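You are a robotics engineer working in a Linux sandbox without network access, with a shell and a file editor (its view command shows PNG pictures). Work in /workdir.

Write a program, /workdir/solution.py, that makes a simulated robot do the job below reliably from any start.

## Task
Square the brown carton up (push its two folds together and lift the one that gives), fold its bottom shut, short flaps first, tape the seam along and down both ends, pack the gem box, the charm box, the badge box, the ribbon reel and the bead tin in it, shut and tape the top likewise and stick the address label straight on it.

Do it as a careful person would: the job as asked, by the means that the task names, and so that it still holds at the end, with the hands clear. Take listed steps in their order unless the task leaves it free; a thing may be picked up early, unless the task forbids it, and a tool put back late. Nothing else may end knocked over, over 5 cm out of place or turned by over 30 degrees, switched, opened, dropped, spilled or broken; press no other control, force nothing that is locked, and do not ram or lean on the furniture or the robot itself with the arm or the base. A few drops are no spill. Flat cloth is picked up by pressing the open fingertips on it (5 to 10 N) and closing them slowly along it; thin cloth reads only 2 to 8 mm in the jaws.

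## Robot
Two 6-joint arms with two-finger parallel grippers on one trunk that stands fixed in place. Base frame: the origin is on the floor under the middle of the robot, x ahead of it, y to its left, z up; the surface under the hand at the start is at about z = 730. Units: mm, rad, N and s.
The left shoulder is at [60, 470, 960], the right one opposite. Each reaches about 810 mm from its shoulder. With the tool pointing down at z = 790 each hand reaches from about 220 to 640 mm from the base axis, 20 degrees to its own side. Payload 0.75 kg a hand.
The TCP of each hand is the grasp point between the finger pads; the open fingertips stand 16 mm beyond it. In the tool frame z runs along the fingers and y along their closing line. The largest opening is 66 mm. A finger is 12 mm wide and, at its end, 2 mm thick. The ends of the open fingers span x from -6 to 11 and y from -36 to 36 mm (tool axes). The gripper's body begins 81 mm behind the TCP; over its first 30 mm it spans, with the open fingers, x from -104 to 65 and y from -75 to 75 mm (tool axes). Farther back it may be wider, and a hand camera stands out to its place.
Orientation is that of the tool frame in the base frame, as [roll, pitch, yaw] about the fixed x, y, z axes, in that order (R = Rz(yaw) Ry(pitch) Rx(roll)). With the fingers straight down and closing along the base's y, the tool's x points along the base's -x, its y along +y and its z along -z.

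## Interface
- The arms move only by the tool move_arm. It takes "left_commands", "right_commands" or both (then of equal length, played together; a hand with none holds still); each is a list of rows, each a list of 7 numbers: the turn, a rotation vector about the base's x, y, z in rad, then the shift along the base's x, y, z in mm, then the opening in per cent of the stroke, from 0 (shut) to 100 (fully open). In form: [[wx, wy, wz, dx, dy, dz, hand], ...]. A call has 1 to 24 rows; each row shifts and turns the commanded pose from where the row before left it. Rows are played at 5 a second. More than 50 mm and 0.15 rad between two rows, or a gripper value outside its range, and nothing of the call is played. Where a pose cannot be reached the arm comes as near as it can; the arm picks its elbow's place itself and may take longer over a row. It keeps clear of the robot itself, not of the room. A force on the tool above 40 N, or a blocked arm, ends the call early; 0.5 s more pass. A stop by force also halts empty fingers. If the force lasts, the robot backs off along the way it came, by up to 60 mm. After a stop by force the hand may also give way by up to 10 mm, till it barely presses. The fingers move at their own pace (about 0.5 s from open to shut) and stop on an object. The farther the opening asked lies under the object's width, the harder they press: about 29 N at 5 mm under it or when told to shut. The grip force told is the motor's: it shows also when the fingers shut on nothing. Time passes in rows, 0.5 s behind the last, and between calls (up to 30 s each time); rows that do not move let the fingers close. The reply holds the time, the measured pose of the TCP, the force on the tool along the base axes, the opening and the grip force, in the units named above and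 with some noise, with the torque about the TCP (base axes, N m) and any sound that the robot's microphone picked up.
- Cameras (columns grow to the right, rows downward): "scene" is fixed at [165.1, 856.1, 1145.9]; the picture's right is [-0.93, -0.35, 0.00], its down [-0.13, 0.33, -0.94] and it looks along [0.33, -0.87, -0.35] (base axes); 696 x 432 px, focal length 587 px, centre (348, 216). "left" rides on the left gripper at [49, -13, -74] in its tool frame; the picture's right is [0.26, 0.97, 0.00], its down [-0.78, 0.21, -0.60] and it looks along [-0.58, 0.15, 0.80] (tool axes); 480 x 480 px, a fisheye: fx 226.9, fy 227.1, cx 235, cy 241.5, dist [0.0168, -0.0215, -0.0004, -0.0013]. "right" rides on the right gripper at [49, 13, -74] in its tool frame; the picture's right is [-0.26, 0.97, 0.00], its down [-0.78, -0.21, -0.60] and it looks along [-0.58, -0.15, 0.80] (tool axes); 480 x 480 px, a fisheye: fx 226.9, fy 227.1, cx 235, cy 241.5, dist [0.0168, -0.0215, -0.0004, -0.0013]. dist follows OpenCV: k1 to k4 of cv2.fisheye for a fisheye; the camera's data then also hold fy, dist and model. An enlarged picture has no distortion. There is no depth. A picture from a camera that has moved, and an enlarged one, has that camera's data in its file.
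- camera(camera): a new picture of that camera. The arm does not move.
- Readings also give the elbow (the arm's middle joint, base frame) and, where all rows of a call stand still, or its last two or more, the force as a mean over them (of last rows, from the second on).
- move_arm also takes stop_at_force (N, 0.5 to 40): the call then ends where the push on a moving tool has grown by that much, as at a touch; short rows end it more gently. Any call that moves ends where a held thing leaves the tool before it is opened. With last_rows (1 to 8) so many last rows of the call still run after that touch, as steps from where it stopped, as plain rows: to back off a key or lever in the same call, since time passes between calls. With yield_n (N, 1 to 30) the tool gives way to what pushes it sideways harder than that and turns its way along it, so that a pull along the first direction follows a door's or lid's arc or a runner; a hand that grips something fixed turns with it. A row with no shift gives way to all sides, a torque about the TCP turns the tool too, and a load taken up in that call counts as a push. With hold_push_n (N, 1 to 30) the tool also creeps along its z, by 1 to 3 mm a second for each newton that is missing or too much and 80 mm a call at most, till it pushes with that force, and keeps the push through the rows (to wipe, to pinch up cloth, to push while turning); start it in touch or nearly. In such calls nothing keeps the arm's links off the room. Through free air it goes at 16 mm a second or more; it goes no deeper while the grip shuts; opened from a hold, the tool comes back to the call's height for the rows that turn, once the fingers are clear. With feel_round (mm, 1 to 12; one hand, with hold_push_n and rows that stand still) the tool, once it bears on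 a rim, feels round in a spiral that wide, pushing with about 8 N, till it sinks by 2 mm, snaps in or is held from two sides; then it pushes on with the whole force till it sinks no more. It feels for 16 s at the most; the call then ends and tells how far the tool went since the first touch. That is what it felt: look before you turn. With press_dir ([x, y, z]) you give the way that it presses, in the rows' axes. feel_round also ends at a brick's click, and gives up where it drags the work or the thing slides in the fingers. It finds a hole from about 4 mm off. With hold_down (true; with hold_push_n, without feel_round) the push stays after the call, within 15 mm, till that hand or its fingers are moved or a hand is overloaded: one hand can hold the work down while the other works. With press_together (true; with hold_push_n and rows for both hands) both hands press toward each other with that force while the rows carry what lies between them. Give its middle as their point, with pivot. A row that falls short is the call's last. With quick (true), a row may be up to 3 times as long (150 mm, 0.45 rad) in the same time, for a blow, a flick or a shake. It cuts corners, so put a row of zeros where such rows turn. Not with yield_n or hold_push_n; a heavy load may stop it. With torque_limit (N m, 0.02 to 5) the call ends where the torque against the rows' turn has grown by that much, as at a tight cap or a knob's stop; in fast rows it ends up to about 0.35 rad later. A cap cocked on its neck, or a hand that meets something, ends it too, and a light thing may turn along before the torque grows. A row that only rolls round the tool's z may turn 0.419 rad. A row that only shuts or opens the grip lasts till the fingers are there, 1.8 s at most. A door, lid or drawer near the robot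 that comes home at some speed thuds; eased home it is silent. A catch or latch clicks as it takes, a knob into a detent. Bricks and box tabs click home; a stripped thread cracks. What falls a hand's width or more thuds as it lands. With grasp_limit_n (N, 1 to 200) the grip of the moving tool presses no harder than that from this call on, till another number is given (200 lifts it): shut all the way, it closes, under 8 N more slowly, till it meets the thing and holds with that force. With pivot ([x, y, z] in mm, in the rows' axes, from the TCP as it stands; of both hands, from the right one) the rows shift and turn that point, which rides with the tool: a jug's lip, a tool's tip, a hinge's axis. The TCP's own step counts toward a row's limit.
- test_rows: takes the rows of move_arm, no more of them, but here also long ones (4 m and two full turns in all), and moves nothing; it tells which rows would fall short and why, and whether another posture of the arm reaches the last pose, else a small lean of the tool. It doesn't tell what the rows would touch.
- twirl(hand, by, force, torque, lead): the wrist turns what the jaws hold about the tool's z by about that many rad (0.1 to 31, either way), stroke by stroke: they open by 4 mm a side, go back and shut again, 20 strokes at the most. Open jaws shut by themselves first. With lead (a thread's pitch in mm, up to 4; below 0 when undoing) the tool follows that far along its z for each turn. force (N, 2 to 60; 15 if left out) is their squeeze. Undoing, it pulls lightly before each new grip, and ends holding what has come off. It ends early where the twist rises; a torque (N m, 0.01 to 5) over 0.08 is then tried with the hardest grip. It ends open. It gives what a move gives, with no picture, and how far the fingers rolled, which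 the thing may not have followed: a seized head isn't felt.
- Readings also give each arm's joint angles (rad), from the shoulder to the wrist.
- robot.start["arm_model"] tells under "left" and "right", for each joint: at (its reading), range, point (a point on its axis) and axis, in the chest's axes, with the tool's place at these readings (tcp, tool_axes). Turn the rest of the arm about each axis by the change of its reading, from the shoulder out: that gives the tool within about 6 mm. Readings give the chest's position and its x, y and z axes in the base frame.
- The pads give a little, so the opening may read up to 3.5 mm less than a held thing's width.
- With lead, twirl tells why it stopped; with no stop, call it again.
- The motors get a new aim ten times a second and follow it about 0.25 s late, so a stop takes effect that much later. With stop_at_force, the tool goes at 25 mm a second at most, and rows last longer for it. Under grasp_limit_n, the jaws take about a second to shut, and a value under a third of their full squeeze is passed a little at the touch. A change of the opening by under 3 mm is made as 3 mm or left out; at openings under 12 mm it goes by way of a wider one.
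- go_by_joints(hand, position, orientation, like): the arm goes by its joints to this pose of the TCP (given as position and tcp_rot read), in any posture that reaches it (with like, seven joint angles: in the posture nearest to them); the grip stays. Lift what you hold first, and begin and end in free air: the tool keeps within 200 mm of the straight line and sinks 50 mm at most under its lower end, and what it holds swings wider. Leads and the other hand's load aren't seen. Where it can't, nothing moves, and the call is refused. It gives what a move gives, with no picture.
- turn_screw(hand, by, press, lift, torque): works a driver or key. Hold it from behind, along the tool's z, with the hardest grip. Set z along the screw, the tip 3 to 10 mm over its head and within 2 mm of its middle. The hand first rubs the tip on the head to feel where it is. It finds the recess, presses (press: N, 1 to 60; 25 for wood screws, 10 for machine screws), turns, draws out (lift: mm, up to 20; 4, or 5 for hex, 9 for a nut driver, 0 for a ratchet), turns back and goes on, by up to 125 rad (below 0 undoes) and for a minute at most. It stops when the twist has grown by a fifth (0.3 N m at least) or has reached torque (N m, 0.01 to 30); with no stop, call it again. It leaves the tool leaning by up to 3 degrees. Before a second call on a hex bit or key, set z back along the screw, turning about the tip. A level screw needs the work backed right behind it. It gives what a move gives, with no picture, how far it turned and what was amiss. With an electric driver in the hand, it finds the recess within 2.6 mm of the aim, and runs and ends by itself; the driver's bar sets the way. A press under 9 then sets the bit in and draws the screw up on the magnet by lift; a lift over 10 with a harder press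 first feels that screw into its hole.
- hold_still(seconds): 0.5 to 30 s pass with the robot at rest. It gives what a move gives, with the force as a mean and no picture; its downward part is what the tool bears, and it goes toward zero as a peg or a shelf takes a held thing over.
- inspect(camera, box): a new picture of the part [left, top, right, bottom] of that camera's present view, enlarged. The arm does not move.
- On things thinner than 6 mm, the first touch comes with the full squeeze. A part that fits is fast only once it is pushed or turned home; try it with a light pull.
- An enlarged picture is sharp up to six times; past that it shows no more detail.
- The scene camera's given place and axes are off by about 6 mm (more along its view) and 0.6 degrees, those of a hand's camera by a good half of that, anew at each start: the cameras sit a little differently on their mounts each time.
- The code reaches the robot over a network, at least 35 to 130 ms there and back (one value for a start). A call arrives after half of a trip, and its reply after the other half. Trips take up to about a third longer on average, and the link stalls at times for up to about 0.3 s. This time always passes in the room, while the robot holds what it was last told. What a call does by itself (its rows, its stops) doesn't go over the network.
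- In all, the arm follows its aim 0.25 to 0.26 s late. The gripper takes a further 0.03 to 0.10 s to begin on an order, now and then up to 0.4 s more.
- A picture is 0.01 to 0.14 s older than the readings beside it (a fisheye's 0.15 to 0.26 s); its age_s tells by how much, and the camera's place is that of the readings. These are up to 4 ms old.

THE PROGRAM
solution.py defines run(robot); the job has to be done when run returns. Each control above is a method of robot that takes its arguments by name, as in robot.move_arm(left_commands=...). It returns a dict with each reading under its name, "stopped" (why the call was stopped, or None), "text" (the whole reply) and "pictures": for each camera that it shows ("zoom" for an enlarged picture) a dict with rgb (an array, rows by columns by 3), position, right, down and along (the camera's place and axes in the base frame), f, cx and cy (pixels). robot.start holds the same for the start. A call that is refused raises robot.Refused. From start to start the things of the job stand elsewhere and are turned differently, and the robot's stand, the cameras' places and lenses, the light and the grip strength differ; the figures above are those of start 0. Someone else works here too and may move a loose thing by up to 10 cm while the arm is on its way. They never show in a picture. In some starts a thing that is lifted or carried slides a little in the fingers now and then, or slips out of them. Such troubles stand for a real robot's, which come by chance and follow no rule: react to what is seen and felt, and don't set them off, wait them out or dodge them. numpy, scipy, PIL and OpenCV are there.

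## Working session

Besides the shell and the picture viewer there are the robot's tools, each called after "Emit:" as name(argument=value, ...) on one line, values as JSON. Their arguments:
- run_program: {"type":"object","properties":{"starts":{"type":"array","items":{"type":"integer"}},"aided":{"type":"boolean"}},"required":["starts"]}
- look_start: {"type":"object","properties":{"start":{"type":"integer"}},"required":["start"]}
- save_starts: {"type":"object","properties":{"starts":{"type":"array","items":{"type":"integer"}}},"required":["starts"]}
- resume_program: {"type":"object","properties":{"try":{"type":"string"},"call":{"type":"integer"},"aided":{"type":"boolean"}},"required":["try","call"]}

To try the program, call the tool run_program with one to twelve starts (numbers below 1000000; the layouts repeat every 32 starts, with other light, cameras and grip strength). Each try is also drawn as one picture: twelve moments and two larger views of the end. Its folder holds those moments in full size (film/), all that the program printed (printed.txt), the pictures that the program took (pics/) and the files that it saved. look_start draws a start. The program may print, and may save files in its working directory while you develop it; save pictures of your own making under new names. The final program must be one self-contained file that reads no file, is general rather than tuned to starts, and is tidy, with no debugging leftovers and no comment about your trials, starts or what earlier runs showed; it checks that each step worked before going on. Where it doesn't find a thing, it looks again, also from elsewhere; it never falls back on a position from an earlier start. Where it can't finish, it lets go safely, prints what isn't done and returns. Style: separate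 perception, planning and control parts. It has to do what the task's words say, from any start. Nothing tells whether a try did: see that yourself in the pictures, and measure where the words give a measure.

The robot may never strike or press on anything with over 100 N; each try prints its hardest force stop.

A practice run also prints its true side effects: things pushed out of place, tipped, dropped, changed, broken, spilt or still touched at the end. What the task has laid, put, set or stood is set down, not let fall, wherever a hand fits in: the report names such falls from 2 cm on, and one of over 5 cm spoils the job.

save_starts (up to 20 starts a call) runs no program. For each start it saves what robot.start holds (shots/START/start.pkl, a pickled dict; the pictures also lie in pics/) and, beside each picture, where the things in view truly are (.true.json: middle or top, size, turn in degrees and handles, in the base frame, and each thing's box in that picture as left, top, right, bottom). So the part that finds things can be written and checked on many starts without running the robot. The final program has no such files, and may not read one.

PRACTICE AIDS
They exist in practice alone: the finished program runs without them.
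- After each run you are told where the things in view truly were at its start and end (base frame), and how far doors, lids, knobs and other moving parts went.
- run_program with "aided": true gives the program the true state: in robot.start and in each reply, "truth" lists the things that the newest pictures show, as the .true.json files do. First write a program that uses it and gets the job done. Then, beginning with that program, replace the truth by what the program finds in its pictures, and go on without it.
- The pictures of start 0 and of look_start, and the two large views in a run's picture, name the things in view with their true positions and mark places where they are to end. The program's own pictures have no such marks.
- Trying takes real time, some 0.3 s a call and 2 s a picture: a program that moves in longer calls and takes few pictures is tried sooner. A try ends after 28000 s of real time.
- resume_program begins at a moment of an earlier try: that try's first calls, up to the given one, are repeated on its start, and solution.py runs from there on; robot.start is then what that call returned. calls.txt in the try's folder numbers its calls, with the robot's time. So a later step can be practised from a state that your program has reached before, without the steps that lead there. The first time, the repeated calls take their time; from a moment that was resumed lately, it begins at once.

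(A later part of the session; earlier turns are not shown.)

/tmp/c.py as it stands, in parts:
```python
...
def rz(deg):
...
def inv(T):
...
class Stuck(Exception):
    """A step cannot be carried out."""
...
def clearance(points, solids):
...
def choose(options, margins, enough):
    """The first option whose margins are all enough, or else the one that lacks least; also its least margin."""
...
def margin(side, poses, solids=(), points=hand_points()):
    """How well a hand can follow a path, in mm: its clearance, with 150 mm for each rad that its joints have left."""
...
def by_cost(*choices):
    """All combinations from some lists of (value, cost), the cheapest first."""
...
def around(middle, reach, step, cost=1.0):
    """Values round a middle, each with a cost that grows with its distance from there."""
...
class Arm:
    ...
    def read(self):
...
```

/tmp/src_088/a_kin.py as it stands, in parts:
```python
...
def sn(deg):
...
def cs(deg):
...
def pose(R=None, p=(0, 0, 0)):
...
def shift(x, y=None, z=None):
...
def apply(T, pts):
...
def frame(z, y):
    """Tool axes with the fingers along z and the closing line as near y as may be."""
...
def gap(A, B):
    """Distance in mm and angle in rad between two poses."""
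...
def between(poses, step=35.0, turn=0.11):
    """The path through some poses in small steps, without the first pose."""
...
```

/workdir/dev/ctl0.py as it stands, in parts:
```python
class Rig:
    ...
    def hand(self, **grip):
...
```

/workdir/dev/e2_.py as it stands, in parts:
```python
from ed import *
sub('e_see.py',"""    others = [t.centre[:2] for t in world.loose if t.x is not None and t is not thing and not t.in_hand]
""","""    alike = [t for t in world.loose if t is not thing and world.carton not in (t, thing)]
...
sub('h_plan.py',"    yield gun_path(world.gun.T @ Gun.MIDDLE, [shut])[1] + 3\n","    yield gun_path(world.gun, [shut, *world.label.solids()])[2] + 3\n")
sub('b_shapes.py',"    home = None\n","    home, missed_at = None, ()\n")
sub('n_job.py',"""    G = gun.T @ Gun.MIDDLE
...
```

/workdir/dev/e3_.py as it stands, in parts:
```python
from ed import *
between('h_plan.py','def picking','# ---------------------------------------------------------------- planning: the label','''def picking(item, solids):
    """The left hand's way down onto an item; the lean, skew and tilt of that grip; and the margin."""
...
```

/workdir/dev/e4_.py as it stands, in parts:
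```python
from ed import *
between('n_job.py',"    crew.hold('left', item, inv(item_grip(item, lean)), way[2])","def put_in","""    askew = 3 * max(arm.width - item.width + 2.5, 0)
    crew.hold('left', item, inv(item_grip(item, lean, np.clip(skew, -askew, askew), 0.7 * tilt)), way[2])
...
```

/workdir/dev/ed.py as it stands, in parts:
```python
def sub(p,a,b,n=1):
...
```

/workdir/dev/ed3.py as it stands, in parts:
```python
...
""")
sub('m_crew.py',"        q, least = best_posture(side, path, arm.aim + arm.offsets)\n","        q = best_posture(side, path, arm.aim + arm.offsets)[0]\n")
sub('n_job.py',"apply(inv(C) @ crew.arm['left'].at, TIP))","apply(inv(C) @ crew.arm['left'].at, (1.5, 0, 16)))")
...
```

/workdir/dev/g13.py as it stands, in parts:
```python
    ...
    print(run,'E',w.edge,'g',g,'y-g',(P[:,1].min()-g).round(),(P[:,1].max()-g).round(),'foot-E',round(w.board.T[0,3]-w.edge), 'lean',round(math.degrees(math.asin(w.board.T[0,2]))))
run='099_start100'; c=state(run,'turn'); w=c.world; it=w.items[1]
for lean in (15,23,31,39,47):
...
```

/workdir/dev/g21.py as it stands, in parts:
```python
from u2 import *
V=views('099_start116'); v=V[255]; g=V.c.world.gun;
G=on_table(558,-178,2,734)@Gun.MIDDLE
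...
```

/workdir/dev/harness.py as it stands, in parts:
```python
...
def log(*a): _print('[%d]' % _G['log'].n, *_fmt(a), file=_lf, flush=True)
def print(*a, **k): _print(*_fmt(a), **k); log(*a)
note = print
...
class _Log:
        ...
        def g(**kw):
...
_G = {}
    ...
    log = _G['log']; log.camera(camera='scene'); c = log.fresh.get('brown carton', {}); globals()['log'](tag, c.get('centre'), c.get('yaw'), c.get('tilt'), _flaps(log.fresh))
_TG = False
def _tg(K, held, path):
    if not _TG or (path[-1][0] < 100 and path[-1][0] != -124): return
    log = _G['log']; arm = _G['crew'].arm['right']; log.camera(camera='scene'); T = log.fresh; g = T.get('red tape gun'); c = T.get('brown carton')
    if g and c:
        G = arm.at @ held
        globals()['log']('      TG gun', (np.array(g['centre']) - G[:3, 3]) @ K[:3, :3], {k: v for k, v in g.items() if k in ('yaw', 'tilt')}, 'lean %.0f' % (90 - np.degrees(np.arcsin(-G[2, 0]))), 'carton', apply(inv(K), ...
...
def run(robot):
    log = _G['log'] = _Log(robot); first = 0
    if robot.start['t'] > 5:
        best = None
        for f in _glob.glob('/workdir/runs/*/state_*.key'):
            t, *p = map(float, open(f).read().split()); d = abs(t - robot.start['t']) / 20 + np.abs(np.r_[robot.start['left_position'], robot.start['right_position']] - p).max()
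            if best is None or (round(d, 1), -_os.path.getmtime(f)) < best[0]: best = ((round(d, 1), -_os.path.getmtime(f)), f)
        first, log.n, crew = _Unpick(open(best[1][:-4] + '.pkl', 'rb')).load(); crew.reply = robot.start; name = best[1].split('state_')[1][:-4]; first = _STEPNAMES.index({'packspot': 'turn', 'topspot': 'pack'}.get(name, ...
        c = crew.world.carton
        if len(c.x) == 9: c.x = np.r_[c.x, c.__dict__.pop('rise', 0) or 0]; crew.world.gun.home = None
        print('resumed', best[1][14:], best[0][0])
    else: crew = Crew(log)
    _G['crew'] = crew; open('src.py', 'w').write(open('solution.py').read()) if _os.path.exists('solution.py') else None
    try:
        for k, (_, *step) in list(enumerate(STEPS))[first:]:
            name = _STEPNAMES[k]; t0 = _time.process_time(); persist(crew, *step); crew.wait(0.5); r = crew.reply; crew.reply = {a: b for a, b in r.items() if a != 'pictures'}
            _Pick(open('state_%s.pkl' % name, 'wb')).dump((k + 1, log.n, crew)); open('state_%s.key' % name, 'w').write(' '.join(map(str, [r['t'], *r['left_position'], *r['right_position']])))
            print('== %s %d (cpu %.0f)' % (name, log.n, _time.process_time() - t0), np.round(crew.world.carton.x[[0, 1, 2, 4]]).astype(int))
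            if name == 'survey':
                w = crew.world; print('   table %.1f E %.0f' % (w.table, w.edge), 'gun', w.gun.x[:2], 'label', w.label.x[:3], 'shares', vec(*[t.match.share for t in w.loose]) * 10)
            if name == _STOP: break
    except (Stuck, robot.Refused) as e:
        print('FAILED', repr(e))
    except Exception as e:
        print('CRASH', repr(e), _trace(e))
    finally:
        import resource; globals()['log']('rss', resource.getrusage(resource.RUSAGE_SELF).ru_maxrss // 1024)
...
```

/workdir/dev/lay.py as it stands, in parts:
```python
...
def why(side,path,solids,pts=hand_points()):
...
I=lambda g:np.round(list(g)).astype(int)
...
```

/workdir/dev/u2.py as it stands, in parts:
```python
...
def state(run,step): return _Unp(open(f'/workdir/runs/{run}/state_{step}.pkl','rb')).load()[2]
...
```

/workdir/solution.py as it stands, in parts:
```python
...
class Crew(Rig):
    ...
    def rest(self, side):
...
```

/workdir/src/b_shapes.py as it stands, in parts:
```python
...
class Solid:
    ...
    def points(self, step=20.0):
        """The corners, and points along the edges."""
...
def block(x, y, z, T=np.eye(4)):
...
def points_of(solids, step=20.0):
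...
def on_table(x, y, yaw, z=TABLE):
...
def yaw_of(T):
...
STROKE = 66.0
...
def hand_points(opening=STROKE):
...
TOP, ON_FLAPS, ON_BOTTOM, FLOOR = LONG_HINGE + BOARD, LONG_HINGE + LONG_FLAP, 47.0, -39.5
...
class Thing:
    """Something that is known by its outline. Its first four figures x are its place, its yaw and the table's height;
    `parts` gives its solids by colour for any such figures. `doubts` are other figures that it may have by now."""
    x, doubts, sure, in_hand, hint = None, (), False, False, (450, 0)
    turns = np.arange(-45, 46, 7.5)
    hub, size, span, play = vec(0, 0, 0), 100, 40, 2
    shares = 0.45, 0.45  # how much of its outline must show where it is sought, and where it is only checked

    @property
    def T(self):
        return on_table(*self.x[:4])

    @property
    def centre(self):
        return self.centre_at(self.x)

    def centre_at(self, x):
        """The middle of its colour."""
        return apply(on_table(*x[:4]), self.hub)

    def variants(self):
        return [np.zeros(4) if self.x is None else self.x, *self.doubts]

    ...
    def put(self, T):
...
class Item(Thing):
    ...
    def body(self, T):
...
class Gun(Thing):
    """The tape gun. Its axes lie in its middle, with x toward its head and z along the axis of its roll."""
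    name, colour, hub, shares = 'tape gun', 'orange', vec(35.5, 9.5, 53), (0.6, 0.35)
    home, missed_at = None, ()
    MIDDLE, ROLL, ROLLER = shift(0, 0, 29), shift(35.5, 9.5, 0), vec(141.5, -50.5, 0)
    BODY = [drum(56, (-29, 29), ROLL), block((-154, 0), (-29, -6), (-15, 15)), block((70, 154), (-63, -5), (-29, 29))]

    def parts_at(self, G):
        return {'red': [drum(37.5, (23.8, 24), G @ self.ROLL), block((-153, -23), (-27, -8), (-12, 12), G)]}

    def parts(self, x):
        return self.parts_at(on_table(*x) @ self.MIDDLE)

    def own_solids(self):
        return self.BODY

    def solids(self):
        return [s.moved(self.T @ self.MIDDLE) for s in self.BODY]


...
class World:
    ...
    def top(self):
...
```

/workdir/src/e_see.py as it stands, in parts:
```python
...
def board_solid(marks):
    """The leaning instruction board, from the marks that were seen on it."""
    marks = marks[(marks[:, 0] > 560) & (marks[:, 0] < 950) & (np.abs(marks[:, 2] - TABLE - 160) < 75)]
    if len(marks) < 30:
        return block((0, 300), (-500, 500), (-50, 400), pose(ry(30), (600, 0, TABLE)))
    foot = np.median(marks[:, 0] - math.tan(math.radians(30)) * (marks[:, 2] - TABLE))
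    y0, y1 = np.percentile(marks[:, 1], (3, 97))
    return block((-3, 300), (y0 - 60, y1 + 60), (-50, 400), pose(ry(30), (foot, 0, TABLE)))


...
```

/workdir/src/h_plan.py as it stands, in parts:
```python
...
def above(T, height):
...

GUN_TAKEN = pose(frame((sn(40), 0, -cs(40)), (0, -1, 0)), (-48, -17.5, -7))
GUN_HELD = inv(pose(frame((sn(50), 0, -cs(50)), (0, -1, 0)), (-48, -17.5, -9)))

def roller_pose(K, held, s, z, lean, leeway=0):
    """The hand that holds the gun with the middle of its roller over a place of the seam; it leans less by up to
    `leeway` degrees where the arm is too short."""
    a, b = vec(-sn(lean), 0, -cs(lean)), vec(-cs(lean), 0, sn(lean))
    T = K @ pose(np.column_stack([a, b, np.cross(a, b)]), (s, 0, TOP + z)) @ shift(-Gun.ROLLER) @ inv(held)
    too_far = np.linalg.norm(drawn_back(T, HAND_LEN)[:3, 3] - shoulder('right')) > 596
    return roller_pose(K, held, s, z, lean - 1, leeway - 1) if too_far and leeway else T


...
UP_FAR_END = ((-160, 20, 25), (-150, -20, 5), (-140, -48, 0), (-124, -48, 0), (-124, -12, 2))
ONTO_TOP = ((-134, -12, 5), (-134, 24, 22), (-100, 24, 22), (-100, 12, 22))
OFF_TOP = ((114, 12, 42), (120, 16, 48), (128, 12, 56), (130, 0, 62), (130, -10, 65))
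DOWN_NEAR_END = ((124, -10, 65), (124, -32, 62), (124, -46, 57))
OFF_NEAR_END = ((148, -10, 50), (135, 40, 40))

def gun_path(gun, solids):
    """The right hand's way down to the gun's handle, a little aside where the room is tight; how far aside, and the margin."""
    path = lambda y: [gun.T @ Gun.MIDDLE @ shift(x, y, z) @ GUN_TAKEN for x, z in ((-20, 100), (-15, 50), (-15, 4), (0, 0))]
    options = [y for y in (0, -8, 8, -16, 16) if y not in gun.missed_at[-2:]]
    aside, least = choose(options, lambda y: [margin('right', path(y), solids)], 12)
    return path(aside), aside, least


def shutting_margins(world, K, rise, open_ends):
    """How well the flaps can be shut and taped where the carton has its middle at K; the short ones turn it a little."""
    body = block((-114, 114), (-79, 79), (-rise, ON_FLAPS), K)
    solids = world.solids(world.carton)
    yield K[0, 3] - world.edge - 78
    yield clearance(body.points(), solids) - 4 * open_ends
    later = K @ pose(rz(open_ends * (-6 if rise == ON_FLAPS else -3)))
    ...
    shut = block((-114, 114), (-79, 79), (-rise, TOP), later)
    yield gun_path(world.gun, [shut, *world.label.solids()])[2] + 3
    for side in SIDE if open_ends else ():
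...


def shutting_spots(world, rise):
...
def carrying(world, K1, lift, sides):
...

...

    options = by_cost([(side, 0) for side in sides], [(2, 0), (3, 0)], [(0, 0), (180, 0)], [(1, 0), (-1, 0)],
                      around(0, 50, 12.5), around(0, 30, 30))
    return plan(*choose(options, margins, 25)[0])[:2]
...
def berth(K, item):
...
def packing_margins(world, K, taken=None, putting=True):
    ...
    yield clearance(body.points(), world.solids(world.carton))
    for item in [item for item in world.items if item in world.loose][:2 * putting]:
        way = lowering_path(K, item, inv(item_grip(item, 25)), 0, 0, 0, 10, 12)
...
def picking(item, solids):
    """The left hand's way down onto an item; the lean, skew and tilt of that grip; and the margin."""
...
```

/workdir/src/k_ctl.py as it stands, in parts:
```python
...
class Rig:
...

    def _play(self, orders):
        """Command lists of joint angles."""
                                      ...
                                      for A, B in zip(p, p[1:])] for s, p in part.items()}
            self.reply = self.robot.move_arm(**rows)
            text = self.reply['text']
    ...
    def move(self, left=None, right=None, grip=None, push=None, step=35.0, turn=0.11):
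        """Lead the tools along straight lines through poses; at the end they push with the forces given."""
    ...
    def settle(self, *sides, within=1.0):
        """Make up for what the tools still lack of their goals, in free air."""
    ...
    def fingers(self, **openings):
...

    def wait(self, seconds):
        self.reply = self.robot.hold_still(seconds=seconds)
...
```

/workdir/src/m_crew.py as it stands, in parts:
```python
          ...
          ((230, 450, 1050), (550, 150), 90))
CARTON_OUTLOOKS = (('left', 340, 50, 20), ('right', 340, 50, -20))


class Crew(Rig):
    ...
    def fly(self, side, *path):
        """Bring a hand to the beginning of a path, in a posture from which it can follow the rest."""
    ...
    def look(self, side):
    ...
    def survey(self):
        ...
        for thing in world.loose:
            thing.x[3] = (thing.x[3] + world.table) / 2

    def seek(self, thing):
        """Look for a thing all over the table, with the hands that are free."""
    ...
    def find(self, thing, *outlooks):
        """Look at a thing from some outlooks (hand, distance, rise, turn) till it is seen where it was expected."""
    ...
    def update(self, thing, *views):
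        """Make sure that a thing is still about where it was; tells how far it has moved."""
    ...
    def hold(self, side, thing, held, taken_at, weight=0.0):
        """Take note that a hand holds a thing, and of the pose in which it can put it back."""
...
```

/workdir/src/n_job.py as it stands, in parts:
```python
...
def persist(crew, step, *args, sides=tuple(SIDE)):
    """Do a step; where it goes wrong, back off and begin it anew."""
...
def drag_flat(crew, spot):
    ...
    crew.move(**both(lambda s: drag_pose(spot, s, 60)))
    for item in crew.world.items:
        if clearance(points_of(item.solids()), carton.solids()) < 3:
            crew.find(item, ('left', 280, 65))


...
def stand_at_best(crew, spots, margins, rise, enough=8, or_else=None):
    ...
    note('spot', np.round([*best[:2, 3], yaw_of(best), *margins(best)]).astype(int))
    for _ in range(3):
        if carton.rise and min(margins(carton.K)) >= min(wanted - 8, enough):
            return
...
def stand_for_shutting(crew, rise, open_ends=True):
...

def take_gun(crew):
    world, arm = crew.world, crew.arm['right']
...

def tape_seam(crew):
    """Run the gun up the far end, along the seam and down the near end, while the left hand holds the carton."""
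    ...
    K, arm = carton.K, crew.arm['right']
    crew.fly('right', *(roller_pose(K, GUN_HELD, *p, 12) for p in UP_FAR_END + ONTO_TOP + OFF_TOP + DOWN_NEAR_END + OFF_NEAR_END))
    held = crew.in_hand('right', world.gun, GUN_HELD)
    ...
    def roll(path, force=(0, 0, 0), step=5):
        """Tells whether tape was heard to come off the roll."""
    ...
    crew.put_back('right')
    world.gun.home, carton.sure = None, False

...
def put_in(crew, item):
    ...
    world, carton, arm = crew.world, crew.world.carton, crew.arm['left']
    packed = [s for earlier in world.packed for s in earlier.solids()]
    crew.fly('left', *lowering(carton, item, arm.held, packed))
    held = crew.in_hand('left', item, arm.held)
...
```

```bash
cd /workdir/dev; cat ed.py; cp -r ../src /workdir/dev/src_099; cat > ed100.py <<'EOF'
from ed import *
sub('e_see.py', "(y0 - 60, y1 + 60)", "(y0 - 65, y1 + 30)")
# packing
sub('h_plan.py', "    options = by_cost([(side, 0) for side in sides], [(2, 0), (3, 0)], [(0, 0), (180, 0)], [(1, 0), (-1, 0)],\n                      around(0, 50, 12.5), around(0, 30, 30))",
    "    turns = [(0, 0)] if world.packed and world.unpacked else [(0, 0), (180, 0)]\n    options = by_cost([(side, 0) for side in sides], [(2, 0), (3, 0)], turns, [(1, 0), (-1, 0)],\n                      around(0, 50, 12.5), around(0, 30, 30))")
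sub('h_plan.py', "    for item in [item for item in world.items if item in world.loose][:2 * putting]:", "    for item in world.unpacked[:(2 if world.packed else 5) * putting]:")
sub('b_shapes.py', "    @property\n    def top(self):\n        return block((self.edge", "    @property\n    def unpacked(self):\n        return [item for item in self.items if item not in self.packed]\n\n    @property\n    def top(self):\n        return block((self.edge")
sub('n_job.py', "    for item in crew.world.items:\n        if item not in crew.world.packed:\n            persist(crew, pack_item, item)\n", "    for item in crew.world.unpacked:\n        persist(crew, pack_item, item)\n")
sub('n_job.py', "    packed = [s for earlier in world.packed for s in earlier.solids()]\n", "    packed = [earlier.body(berth(carton.K, earlier)) for earlier in world.packed]\n")
# gun
sub('b_shapes.py', '''with x toward its head and z along the axis of its roll."""''', '''with x toward its head and z along the axis of its roll.
    It belongs at `home`; it is `astray` from being taken till it has been put back there."""''')
sub('b_shapes.py', "    home, missed_at = None, ()", "    home, astray, missed_at = None, False, ()")
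sub('m_crew.py', "            thing.x[3] = (thing.x[3] + world.table) / 2\n", "            thing.x[3] = (thing.x[3] + world.table) / 2\n        world.gun.home = world.gun.T\n")
sub('h_plan.py', "GUN_TAKEN = pose(frame((sn(40), 0, -cs(40)), (0, -1, 0)), (-48, -17.5, -7))\n", "ASIDES = 0, -8, 8, -16, 16\n")
sub('h_plan.py', "it leans less by up to\n    `leeway` degrees where the arm is too short.", "it leans otherwise by\n    up to `leeway` degrees where the arm is too short.")
sub('h_plan.py', "roller_pose(K, held, s, z, lean - 1, leeway - 1)", "roller_pose(K, held, s, z, lean - np.sign(s), leeway - 1)")
between('h_plan.py', "def gun_path(gun, solids):", "def shutting_margins", '''def handle_path(G, aside=0.0, back=0.0, tilt=40.0):
    """The right hand's way down to the handle of a gun that lies at G."""
    grip = pose(frame((sn(tilt), 0, -cs(tilt)), (0, -1, 0)), (-48 - back, aside - 17.5, -7))
    return [G @ Gun.MIDDLE @ shift(x, 0, z) @ grip for x, z in ((-20, 100), (-15, 50), (-15, 4), (0, 0))]


def gun_taking(gun, solids):
    """How far aside of the handle the hand comes down, as it may where the room is tight; and the margin."""
    options = [aside for aside in ASIDES if aside not in gun.missed_at[-2:]]
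    return choose(options, lambda aside: [margin('right', handle_path(gun.T, aside), solids)], 12)


def gun_place(gun, solids):
    """Where to lay the gun down: at its home, or a little aside where the room is tight."""

    def margins(G):
        yield margin('right', handle_path(G), solids)
        yield clearance(apply(G @ Gun.MIDDLE, points_of(Gun.BODY)), solids) + 3

    return choose([gun.home @ shift(0, aside, 0) for aside in ASIDES], margins, 12)[0]


def gun_dragging(gun, G, solids):
    """The way down to any part of the handle that is free, and up from there once the gun has been drawn to G."""
    way = lambda grip: handle_path(gun.T, *grip) + handle_path(G, *grip)[::-1]
    grips = by_cost(around(0, 16, 8), around(44, 44, 22, 0.3), around(25, 15, 15, 0.3))
    return choose(map(way, grips), lambda path: [margin('right', path, solids)], 12)[0]


''')
sub('h_plan.py', "gun_path(world.gun, [shut, *world.label.solids()])[2] + 3", "gun_taking(world.gun, [shut, *world.label.solids()])[1] + 3")
between('n_job.py', "def take_gun(crew):", "def tape_seam", '''def drag_gun(crew, G):
    """Draw the gun along the table to G."""
    gun = crew.world.gun
    path = gun_dragging(gun, G, crew.world.solids(gun))
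    crew.fly('right', *path)
    crew.move(right=path[1:4], grip={'right': STROKE}, step=15)
    crew.fingers(right=0)
    crew.move(right=[above(T, 4) for T in path[3:5]], step=6, turn=0.04)
    crew.fingers(right=STROKE)
    crew.move(right=path[5:], step=15)
    gun.put(G)
    crew.find(gun, GUN_OUTLOOK)


def take_gun(crew):
    """Take the gun by its handle. It is lifted in a light grip, so that it droops till the handle rests on the hand."""
    world, arm, gun = crew.world, crew.arm['right'], crew.world.gun
    crew.find(gun, GUN_OUTLOOK)
    solids = world.solids(gun)
    if gap(handle_path(gun.T)[-1], handle_path(gun.home)[-1])[0] > 30:
        if gun_taking(gun, solids)[1] < -3:
            note('drag gun')
            drag_gun(crew, gun_place(gun, solids))
        elif not gun.astray:
            gun.home = gun.T
    aside, _ = gun_taking(gun, solids)
    log('gun aside', aside, _)
    path = handle_path(gun.T, aside)
    crew.fly('right', *path)
    gun.missed_at += (aside,)
    crew.move(right=path[1:3], grip={'right': STROKE}, step=15)
    if crew.update(gun, crew.look('right')) > 8:
        gun.missed_at = ()
        raise Stuck('the tape gun was moved')
    gun.astray = True
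    crew.move(right=path[3], step=15)
    crew.settle('right')
    crew.fingers(right=0)
    log('gun width', arm.width)
    if not 12 < arm.width < 26:
        raise Stuck('the handle was missed')
    gun.missed_at = ()
    gun.put(gun_place(gun, solids))
    crew.hold('right', gun, GUN_HELD, handle_path(gun.T)[-1], 5.0)
    with crew.light_grip('right', 20):
        crew.move(right=above(path[-1], 200), step=15)
        log('   light', crew.reply['right_finger_force'], arm.width)


''')
sub('n_job.py', "    world.gun.home, carton.sure = None, False", "    world.gun.astray = carton.sure = False")
sub('n_job.py', "*p, 12) for p in", "*p, 10) for p in", 2)
sub('n_job.py', "    for _ in range(3):\n        stand_for_shutting(crew, rise, False)", "    for _ in range(5):\n        stand_for_shutting(crew, rise, False)")
sub('m_crew.py', "CARTON_OUTLOOKS = (('left', 340, 50, 20), ('right', 340, 50, -20))", "CARTON_OUTLOOKS = (('left', 340, 50, 20), ('right', 340, 50, -20))\nGUN_OUTLOOK = 'right', 260, 65")
sub('k_ctl.py', "    def _play(self, orders):", "    def _play(self, orders, **options):")
sub('k_ctl.py', "self.robot.move_arm(**rows)", "self.robot.move_arm(**rows, **options)")
sub('k_ctl.py', "    def wait(self, seconds):", '''    @contextlib.contextmanager
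    def light_grip(self, side, force):
        """For a while, a hand that grips much harder than with this force grips only with that."""
        limit = lambda newtons: self._play({side: [self.arm[side].sent] * 2}, grasp_limit_n=newtons)
        limit(force if self.reply[side + '_finger_force'] > 1.25 * force else 200)
        try:
            yield
        finally:
            limit(200)

    def wait(self, seconds):''')
EOF
python3 ed100.py; grep -n "gun_path\|GUN_TAKEN" ../src/*.py harness.py; grep -n "^def gap" -A5 ../src/a_kin.py
```

```text
def sub(p,a,b,n=1):
    p='/workdir/src/'+p; s=open(p).read(); assert s.count(a)>=1,('missing',a); assert n==0 or s.count(a)==n,('count',s.count(a),a); open(p,'w').write(s.replace(a,b))
def between(p,a,b,new):
    p='/workdir/src/'+p; s=open(p).read(); i=s.index(a); j=s.index(b,i+1) if b else len(s); open(p,'w').write(s[:i]+new+s[j:])
93:def gap(A, B):
94-    """Distance in mm and angle in rad between two poses."""
95-    return np.linalg.norm(A[:3, 3] - B[:3, 3]), np.linalg.norm(rotvec(A[:3, :3] @ B[:3, :3].T))
96-
97-
98-def wrap(deg, period=360.0):
```

```bash
cd /workdir/dev; cat > g24.py <<'EOF'
exec(open('lay.py').read())
c=state('099_start100','turn'); w=c.world; b=w.board; P=b.points(); y0,y1=P[:,1].min(),P[:,1].max()
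w.board=block((-3,300),(y0-5,y1-30),(-50,400),b.T)
for it in w.items:
    way,st,m=picking(it,w.solids(it,w.carton)); print(it.name,it.x[:3],st,round(m)); why('left',way,w.solids(it,w.carton))
c=state('099_start125','stand'); w=c.world; g=w.gun; g.home=g.T; S=w.solids(g); print(g.x,w.label.x,w.carton.x)
bad=on_table(450,-314,20,g.x[3]); p=gun_dragging(g,bad,S); why('right',p,S); print(inv(g.T)@p[3])
g.put(bad); print(gun_taking(g,S)); G=gun_place(g,S); print(inv(g.home)@G[:,3]); p=gun_dragging(g,G,S); why('right',p,S); print((inv(g.T)@p[3])[:3,3], (inv(g.T)@p[3])[:3,2]*100)
c=state('099_start116','stand'); w=c.world; g=w.gun; g.home=g.T
for K in ((453,-17,149),(448,-30,149),(455,-45,148)):
    w.carton.x=np.r_[K,733,90,90,90,90,90,121]; S=w.solids(g); G=gun_place(g,S); print(gun_taking(g,S),(inv(g.home)@G[:,3])[1], clearance(apply(G @ Gun.MIDDLE, points_of(Gun.BODY)), w.label.solids()))
    P=[roller_pose(w.carton.K,GUN_HELD,*p,10) for p in UP_FAR_END+ONTO_TOP+OFF_TOP+DOWN_NEAR_END+OFF_NEAR_END]; why('right',P,[])
for rise in (ON_FLAPS,ON_BOTTOM):
  for oe in (True,False):
    K,m=choose(shutting_spots(w,rise),lambda K:shutting_margins(w,K,rise,oe),20); print(K[:2,3],round(yaw_of(K)),I(shutting_margins(w,K,rise,oe)))
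EOF
python3 g24.py
```

```text
gem box [459. 375. 111.] (23.0, 0.0, 0.0) 20
   left 81 s9=64 s9=49 s9=44
badge box [700. 381.  49.] (23.0, -16.0, -5.0) 6
   left 16 s3=14 s3=3 s3=4
ribbon reel [292. 442.  -1.] (23.0, 0, 0) 20
   left 66 s0=34 s0=21 s0=21
bead tin [554. 302.  -1.] (23.0, 0, 0) 20
   left 41 s7=52 s7=38 s7=35
charm box [306. 349.  66.] (23.0, 0.0, 0.0) 20
   left 85 s0=30 s0=19 s0=22
[ 451. -286.    1.  730.] [ 398. -441.    1.  730.] [417. -58. 151. 731.  91.   1.  -4.  -1.   1. 121.]
   right -5 s10=51 s0=31 s0=-2 s0=9 s10=-12 lo5=-2 lo5=-4 lo5=-5
[[   1.   -0.    0. -114.]
 [   0.   -1.   -0.   -2.]
 [   0.    0.   -1.   22.]
 [   0.    0.    0.    1.]]
(16, -16.194481997437094)
[ 0. 16.  0.  1.]
   right -5 lo5=-5 lo5=-4 lo5=-2 s10=-12 s0=9 s0=-3 s0=31 s10=64
[-114.   -2.   22.] [ 17.  -0. -98.]
(-16, 14.957920052537048) -16.00000000000003 15.352373598157797
   right 8 reach=32 reach=9 reach=8 reach=15 reach=9 reach=10 reach=29 reach=37 reach=43 reach=36 reach=30 reach=24 reach=23 reach=23 reach=26 reach=32 reach=40 reach=25 reach=17
(-16, 1.2395547688593354) -16.00000000000003 15.352373598157797
   right 14 reach=43 reach=14 reach=18 reach=25 reach=14 reach=17 reach=40 reach=48 reach=54 reach=49 reach=42 reach=36 reach=35 reach=35 reach=38 reach=45 reach=52 reach=37 reach=29
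(-16, -9.14705898413797) -16.00000000000003 15.352373598157797
   right 18 reach=48 reach=18 reach=21 reach=29 reach=18 reach=21 reach=45 reach=53 reach=59 reach=56 reach=50 reach=44 reach=43 reach=43 reach=46 reach=53 reach=60 reach=45 reach=36
[425. -30.] 152 [ -2  29  12 -11  67   1  55  67  86  45  42]
[445. -15.] 148 [18 36 10 13 36 69 80 62 42]
[445. -15.] 148 [18 32  8  9 49  6 19 38 71]
[455. -15.] 148 [28 28 23 19 19 40 68]
```

```bash
cd /workdir/dev; cat > ed101.py <<'EOF'
from ed import *
between('h_plan.py', "def gun_dragging(gun, G, solids):", "def shutting_margins", '''def gun_dragging(gun, G, solids):
    """The way down to any part of the handle that is free, and up from there once the gun has been drawn to G."""
    way = lambda roll, *grip: [T @ pose(rz(roll)) for T in handle_path(gun.T, *grip) + handle_path(G, *grip)[::-1]]
    grips = by_cost([(0, 0), (180, 0.5)], around(0, 8, 8), around(44, 44, 22, 0.3), around(20, 20, 20, 0.3))
    return choose(itertools.starmap(way, grips), lambda path: [margin('right', path, solids, hand_points(48))], 12)[0]


''')
sub('n_job.py', "    crew.move(right=path[1:4], grip={'right': STROKE}, step=15)\n    crew.fingers(right=0)\n    crew.move(right=[above(T, 4) for T in path[3:5]], step=6, turn=0.04)\n    crew.fingers(right=STROKE)\n",
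 "    crew.move(right=path[1:4], grip={'right': 48}, step=15)\n    crew.fingers(right=0)\n    crew.move(right=[above(T, 4) for T in path[3:5]], step=6, turn=0.04)\n    crew.fingers(right=48)\n")
EOF
python3 ed101.py; cat > g25.py <<'EOF'
exec(open('lay.py').read())
c=state('099_start125','stand'); w=c.world; g=w.gun; g.home=g.T; S=w.solids(g); H=g.T
for b in ((450,-314,20),(450,-330,0),(450,-320,-15),(400,-330,5),(450,-230,-20),(480,-250,-30)):
    g.put(on_table(*b,g.x[3])); t=time.time(); print(b,'body',round(clearance(points_of(g.solids()),S)),gun_taking(g,S)); G=gun_place(g,S); p=gun_dragging(g,G,S); why('right',p,S,hand_points(48)); print('   ',(inv(g.T)@p[3])[:3,3], (inv(g.T)@p[3])[:3,2]*100, (inv(g.T)@p[3])[0,0].round(),round(time.time()-t))
EOF
python3 g25.py
```

```text
(450, -314, 20) body 4 (16, -16.194481997437094)
   right 12 sing=12 s10=10 s10=10 s10=-1 s0=13 s0=6 s0=22 s0=27
    [-114.  -10.   22.] [ 64.  -0. -77.] -1.0 0
(450, -330, 0) body 3 (16, -6.585468714208446)
   right 49 s10=59 s10=42 s10=36 s10=21 s10=26 s10=39 s0=44 s10=60
    [-136.  -18.   22.] [   0.    0. -100.] -1.0 0
(450, -320, -15) body 4 (16, 14.004847696517004)
   right 23 s10=40 s0=23 s0=14 s10=12 s10=17 s0=17 s0=26 s10=57
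    [-70. -17.  22.] [ 34.   0. -94.] 1.0 0
(400, -330, 5) body -7 (-16, -30.356410188078996)
   right 47 s10=61 s0=38 s10=37 s10=22 s10=20 s10=24 s10=45 s10=60
    [-92. -18.  22.] [   0.    0. -100.] -1.0 0
(450, -230, -20) body -4 (-8, 14.932035526590766)
   right 22 s4=18 s4=18 s4=18 s4=15 sing=22 sing=23 s0=38 s0=52
    [-114.  -18.   22.] [ 34.   0. -94.] -1.0 0
(480, -250, -30) body 20 (-16, 12.355759041140516)
   right 81 s4=6 s4=6 s4=6 s4=6 s10=20 s10=24 s10=38 s10=52
    [-48. -26.  22.] [   0.    0. -100.] -1.0 0
```

```bash
cd /workdir/dev; python3 - <<'EOF'
from ed import *
sub('h_plan.py', "around(20, 20, 20, 0.3))", "around(15, 15, 15, 0.3))")
s=open('harness.py').read()
s=s.replace("""            if name == _STOP: break""","""            if name == 'square' and _INJECT:
                w = crew.world; g = w.gun
                if np.abs(g.x[:2] - (450, -285)).max() < 12 and np.abs(w.label.x[:2] - (398, -441)).max() < 12:
                    print('INJECT'); crew.find(g, GUN_OUTLOOK); drag_gun(crew, on_table(g.x[0], g.x[1] - 26, 20, g.x[3])); g.astray = True; crew.rest('right'); print('   gun now', g.x)
            if name == _STOP: break""")
s=s.replace("_TG = False","_TG = True; _INJECT = True")
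s=s.replace("""    if not _TG or (path[-1][0] < 100 and path[-1][0] != -124): return""","""    if not _TG or not _G['log'].truth or tuple(path[-1][:2]) not in ((-45, 12), (100, 12), (124, -10)) or len(path) > 1: return""")
s=s.replace("""    if g and c:
        G = arm.at @ held""","""    if g and c:
        G = arm.at @ held""")
open('harness.py','w').write(s)
EOF
python3 g25.py | head -3; cat mk2.sh; ./mk2.sh label; python3 lint.py ../solution.py | head; python3 -c "
import ast;ast.parse(open('/workdir/solution.py').read())"
```

```text
(450, -314, 20) body 4 (16, -16.194481997437094)
   right 4 sing=4 sing=12 s0=19 s10=13 s0=20 s0=7 s0=7 s0=37
    [-136.  -26.   22.] [ 50.  -0. -87.] -1.0 0
#!/bin/bash
# mk2.sh STOPSTEP [extra files]
cd /workdir/dev; stop=$1; shift; (cat /workdir/src/[a-y]_*.py harness.py "$@"; echo "_STOP = '$stop'") > /workdir/solution.py; python3 -m py_compile /workdir/solution.py
undefined []
unused import sys
unused _zoom
unused _tr
unused method _Pick persistent_id
unused method _Unpick persistent_load
unused _key
unused arg spread x
attr never read last 2562
long lines [(2558, 161), (2562, 150), (2574, 207), (2576, 156), (2579, 152), (2580, 164), (2582, 170), (2590, 185), (2595, 224), (2596, 146), (2598, 174), (2602, 147), (2605, 259), (2609, 144), (2618, 177), (2620, 231), (2628, 175), (2629, 192), (2632, 180), (2636, 184)] 2649
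```

Emit:
run_program(starts=[128,129,131,132,134,137,138,139,140,148,154,157], aided=true)

```text
start 128: the program ran to its end; ended at 1806 s after 1102 calls; force stops 0; side effects: none; picture: runs/100_start128/film.png
truly, at the start (base frame, mm): brown carton middle [394.0, 3.0, 732.0], turned -70.0 degrees; gem box middle [522.0, 225.0, 744.0], turned -125.0 degrees; brown carton inside top [357.0, -10.0, 808.0], turned -70.0 degrees; charm box middle [405.0, 206.0, 745.0], turned -165.0 degrees; badge box middle [531.0, 389.0, 742.0], turned 77.0 degrees; ribbon reel middle [419.0, 303.0, 744.0], turned 28.0 degrees; bead tin middle [630.0, 352.0, 743.0], turned -41.0 degrees; address label middle [528.0, -500.0, 805.0], turned -85.0 degrees; brown carton front bottom flap middle [315.0, -25.0, 732.0], turned to 0.0 degrees (shut 90.0, open 0.0); brown carton back bottom flap middle [366.0, -166.0, 741.0], turned to 0.0 degrees (shut 90.0, open 0.0); brown carton left bottom flap middle [307.0, 10.0, 738.0], turned to 0.0 degrees (shut 90.0, open 0.0); brown carton back wall middle [445.0, -138.0, 741.0], turned to 178.0 degrees (shut 90.0, open 0.0); brown carton left wall middle [383.0, 36.0, 738.0], turned to 2.0 degrees (shut 90.0, open 0.0); brown carton right bottom flap middle [381.0, -198.0, 734.0], turned to -0.0 degrees (shut 90.0, open 0.0); brown carton right wall middle [456.0, -171.0, 734.0], turned to 2.0 degrees (shut 90.0, open 0.0); brown carton front top flap middle [473.0, 31.0, 732.0], turned to 0.0 degrees (shut 90.0, open 0.0)
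truly, at the end (base frame, mm): brown carton middle [450.0, -15.0, 777.0], turned -27.0 degrees; address label middle [402.0, -113.0, 825.0], turned 63.0 degrees; brown carton left top flap middle [349.0, -50.0, 819.0], turned to 90.0 degrees (shut 90.0, open 0.0); brown carton back top flap middle [396.0, -117.0, 823.0], turned to 90.3 degrees (shut 90.0, open 0.0); brown carton back wall middle [378.0, -151.0, 777.0], turned to 89.4 degrees (shut 90.0, open 0.0); brown carton left wall middle [315.0, -32.0, 777.0], turned to 90.6 degrees (shut 90.0, open 0.0); brown carton front top flap middle [433.0, -49.0, 823.0], turned to 90.2 degrees (shut 90.0, open 0.0); brown carton right top flap middle [480.0, -117.0, 819.0], turned to 90.0 degrees (shut 90.0, open 0.0); brown carton right wall middle [514.0, -135.0, 777.0], turned to 90.6 degrees (shut 90.0, open 0.0); red tape gun middle [502.0, -335.0, 759.0], turned 2.0 degrees; label feeder middle [554.0, -497.0, 767.0], turned -85.0 degrees
truly, parts that move: brown carton front bottom flap turns from 90 (shut) to 0 (open) degrees: 0 at the start, -0.4 to 90.4 on the way, 90 at the end; brown carton back bottom flap turns from 90 (shut) to 0 (open) degrees: 0 at the start, -1.5 to 90.3 on the way, 90 at the end; brown carton left bottom flap turns from 90 (shut) to 0 (open) degrees: 0 at the start, -0.5 to 151.2 on the way, 89.7 at the end; brown carton back wall turns from 90 (shut) to 0 (open) degrees: 178 at the start, 45 to 178 on the way, 89.4 at the end; brown carton left wall turns from 90 (shut) to 0 (open) degrees: 2 at the start, 2 to 94.6 on the way, 90.6 at the end; brown carton right bottom flap turns from 90 (shut) to 0 (open) degrees: -0 at the start, -0 to 153.6 on the way, 89.7 at the end; brown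 carton right wall turns from 90 (shut) to 0 (open) degrees: 2 at the start, 2 to 135 on the way, 90.6 at the end; brown carton front top flap turns from 90 (shut) to 0 (open) degrees: 0 at the start, 0 to 90.4 on the way, 90.2 at the end
== survey 85 (cpu 14) [400   6  20   2]
   table 731.6 E 295 gun [ 505.3 -327.7] label [ 535.  -496.9    5.6] shares [8.3 9.  9.7 9.6 9.5 9.5 9.4 9.9]
== square 226 (cpu 7) [506  46  -3  90]
spot [425 -75 148  52  55  29  27  32  35  54  58  59  52  36]
== stand 248 (cpu 3) [444 -79 148  82]
   short [2.  1.7 1.3] [-7.   5.4  0.7]
   gun 0.94 [ 4.1 -1.1 -4. ]
   tape + + + + + + + + + + -0 1 + + 12
   tape + + + + + + + + + + -0 2 + + +
   gun 0.94 [ 17.9  -1.6 -17.7]
   tape + + + + + + + + + + + + + + +
== tape 440 (cpu 4) [ 433 -105  146   91]
turn [452.8 -60. ] 17.42
== turn 471 (cpu 1) [454 -59  70  90]
spot [390  45 142  40  21  25  53  62  42  63]
   [501] STOP stopped in row 5 (left hand): the held thing left the tool <pack:2446 pack_item:2436 take_item:2397>
the grip was lost; backing off
     at [501] pack_item:2436 take_item:2397 move:1687
the charm box is not where it was; backing off
     at [665] pack_item:2436 take_item:2383 update:1901
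== pack 719 (cpu 6) [393  46 143  89]
spot [425 -60 148  52  55  23  27  34  47  33  28  65]
   short [ 3.8  2.7 -1. ] [-4.7  3.7  1.2]
   gun 0.97 [11.2 -2.2 -5.7]
   tape + + + + + + + + + + + ? 1 + +
   tape + + + + + + + + + + + ? 1 + +
   gun 0.95 [ 4.  -1.  -3.6]
   [933] STOP stopped in row 8 (right hand): the held thing left the tool <shut_carton:2356 tape_seam:2328>
the grip was lost; backing off
     at [933] shut_carton:2356 tape_seam:2328 put_back:1930 move:1687
   gun 0.88 [-0.9 -0.8  1.3]
   tape + + + + + + + + + + + + + 11 12
== tape2 1031 (cpu 6) [419 -81 153  89]
label -30.0 25.0 1
   label [-3.6  0.1 -0.1 16.8] 0.75
   label on top [-2.7 32.3  0.7]
== label 1102 (cpu 1) [418 -81 153  89]

start 129: the program ran to its end; ended at 1308 s after 778 calls; force stops 0; side effects: none; picture: runs/100_start129/film.png
truly, at the start (base frame, mm): gem box middle [380.0, 421.0, 744.0], turned -55.0 degrees; brown carton inside top [420.0, 80.0, 808.0], turned -90.0 degrees; charm box middle [486.0, 463.0, 745.0], turned 130.0 degrees; badge box middle [359.0, 238.0, 742.0], turned -20.0 degrees; ribbon reel middle [455.0, 284.0, 744.0], turned 162.0 degrees; bead tin middle [622.0, 427.0, 743.0], turned 68.0 degrees; address label middle [515.0, -440.0, 805.0], turned -90.0 degrees; label feeder middle [541.0, -440.0, 767.0], turned -90.0 degrees; folded blue t-shirt middle [365.0, -910.0, 761.0], turned -89.0 degrees; folded blue t-shirt middle [375.0, -906.0, 740.0], turned -91.0 degrees; blue t-shirt middle [643.0, -869.0, 761.0], its own corners (two of the hem, then the upper outer ends) [[656.0, -903.0, 737.0], [660.0, -876.0, 731.0], [728.0, -811.0, 731.0], [542.0, -897.0, 731.0]], the middle of its top edge [625.0, -825.0, 732.0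], 21% lying open; red tape gun middle [499.0, -281.0, 759.0], turned 2.0 degrees; brown carton left bottom flap middle [380.0, 115.0, 738.0], turned to 0.0 degrees (shut 90.0, open 0.0); brown carton left wall middle [460.0, 115.0, 738.0], turned to 2.0 degrees (shut 90.0, open 0.0); brown carton front bottom flap middle [376.0, 80.0, 732.0], turned to 0.0 degrees (shut 90.0, open 0.0)
truly, at the end (base frame, mm): brown carton middle [457.0, 0.0, 777.0], turned -29.0 degrees; address label middle [409.0, -97.0, 825.0], turned 61.0 degrees; brown carton back top flap middle [403.0, -102.0, 823.0], turned to 90.4 degrees (shut 90.0, open 0.0); brown carton back wall middle [385.0, -136.0, 777.0], turned to 90.8 degrees (shut 90.0, open 0.0); brown carton left top flap middle [357.0, -32.0, 819.0], turned to 90.9 degrees (shut 90.0, open 0.0); brown carton right top flap middle [485.0, -104.0, 818.0], turned to 91.2 degrees (shut 90.0, open 0.0); brown carton front top flap middle [439.0, -34.0, 823.0], turned to 90.3 degrees (shut 90.0, open 0.0); brown carton left wall middle [323.0, -14.0, 777.0], turned to 89.2 degrees (shut 90.0, open 0.0); red tape gun middle [503.0, -284.0, 759.0], turned 0.0 degrees; label feeder middle [541.0, -440.0, 767.0], turned -90.0 degrees
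truly, parts that move: brown carton left bottom flap turns from 90 (shut) to 0 (open) degrees: 0 at the start, 0 to 153.8 on the way, 89.7 at the end; brown carton left wall turns from 90 (shut) to 0 (open) degrees: 2 at the start, 2 to 134 on the way, 89.2 at the end; brown carton front bottom flap turns from 90 (shut) to 0 (open) degrees: 0 at the start, -1.5 to 90.5 on the way, 90 at the end; brown carton right wall turns from 90 (shut) to 0 (open) degrees: 2 at the start, 2 to 134 on the way, 89.2 at the end; brown carton right top flap turns from 90 (shut) to 0 (open) degrees: -0 at the start, -0 to 156.4 on the way, 91.2 at the end; brown carton back wall turns from 90 (shut) to 0 (open) degrees: 178 at the start, 46 to 178 on the way, 90.8 at the end; brown carton back bottom flap turns from 90 (shut) to 0 (open) degrees: 0 at the start, -1.6 to 90.4 on the way, 90 at the end; brown carton back top flap turns from 90 (shut) to 0 (open) degrees: 0 at the start, -2.2 to 90.5 on the way, 90.4 at the end
== survey 85 (cpu 13) [461  77   0   2]
   table 729.1 E 291 gun [ 498.7 -284.1] label [ 514.  -444.    -0.4] shares [ 9.6  9.6  9.6  9.3  9.5  9.2  9.4 10. ]
== square 139 (cpu 3) [506  63  -6  89]
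spot [425 -75 148  56  30  29  35  32  36  53  57  60  48  36]
== stand 161 (cpu 2) [416 -71 149  84]
   short [2.3 3.  0.4] [-8.   4.   0.4]
   gun 0.96 [-5.1 -0.5  1.7]
   tape + + + + + + + + + + + -1 -0 + +
   tape + + + + + + + + + + + -0 -0 + +
   gun 0.98 [-5.9 -0.5  1.5]
   tape + + + + + + + + + + + + + + 12
== tape 360 (cpu 6) [408 -90 145  89]
turn [428.1 -45.3] 14.02
== turn 391 (cpu 1) [431 -43  72  91]
spot [420  45 128  74  25  20  51  46  36  36]
== pack 568 (cpu 5) [420  46 127  91]
spot [425 -60 148  56  42  21  35  31  48  32  27  65]
   short [ 4.5  2.7 -0.7] [-4.3  2.  -1. ]
   [597] STOP stopped in row 3 (right hand): the held thing left the tool <shut_carton:2352 fold_short_flaps:2164>
   gun 0.99 [-2.4 -0.9  2.2]
   tape + + + + + + + + + + + + + + +
== tape2 709 (cpu 4) [420 -72 151  90]
label -20.0 25.0 1
   label [-4.1 -1.2  0.2 17. ] 0.93
   label on top [-2.5 30.7 -0.1]
== label 778 (cpu 2) [421 -72 151  90]

start 131: the program ran to its end; ended at 1363 s after 844 calls; force stops 0; side effects: none; picture: runs/100_start131/film.png
truly, at the start (base frame, mm): brown carton middle [384.0, 59.0, 732.0], turned -96.0 degrees; gem box middle [658.0, 332.0, 744.0], turned 94.0 degrees; brown carton inside top [345.0, 63.0, 808.0], turned -96.0 degrees; badge box middle [390.0, 361.0, 742.0], turned 51.0 degrees; ribbon reel middle [526.0, 383.0, 744.0], turned -166.0 degrees; bead tin middle [419.0, 257.0, 743.0], turned -93.0 degrees; address label middle [586.0, -508.0, 805.0], turned -66.0 degrees; brown carton back wall middle [369.0, -90.0, 741.0], turned to 178.0 degrees (shut 90.0, open 0.0); brown carton back bottom flap middle [285.0, -82.0, 741.0], turned to 0.0 degrees (shut 90.0, open 0.0); brown carton back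 top flap middle [452.0, -99.0, 741.0], turned to 0.0 degrees (shut 90.0, open 0.0); brown carton front bottom flap middle [301.0, 67.0, 732.0], turned to 0.0 degrees (shut 90.0, open 0.0); brown carton left wall middle [388.0, 94.0, 738.0], turned to 2.0 degrees (shut 90.0, open 0.0); brown carton left bottom flap middle [308.0, 102.0, 738.0], turned to 0.0 degrees (shut 90.0, open 0.0); brown carton front top flap middle [468.0, 50.0, 732.0], turned to 0.0 degrees (shut 90.0, open 0.0); brown carton left top flap middle [467.0, 85.0, 738.0], turned to 0.0 degrees (shut 90.0, open 0.0); red tape gun middle [449.0, -331.0, 759.0], turned 2.0 degrees
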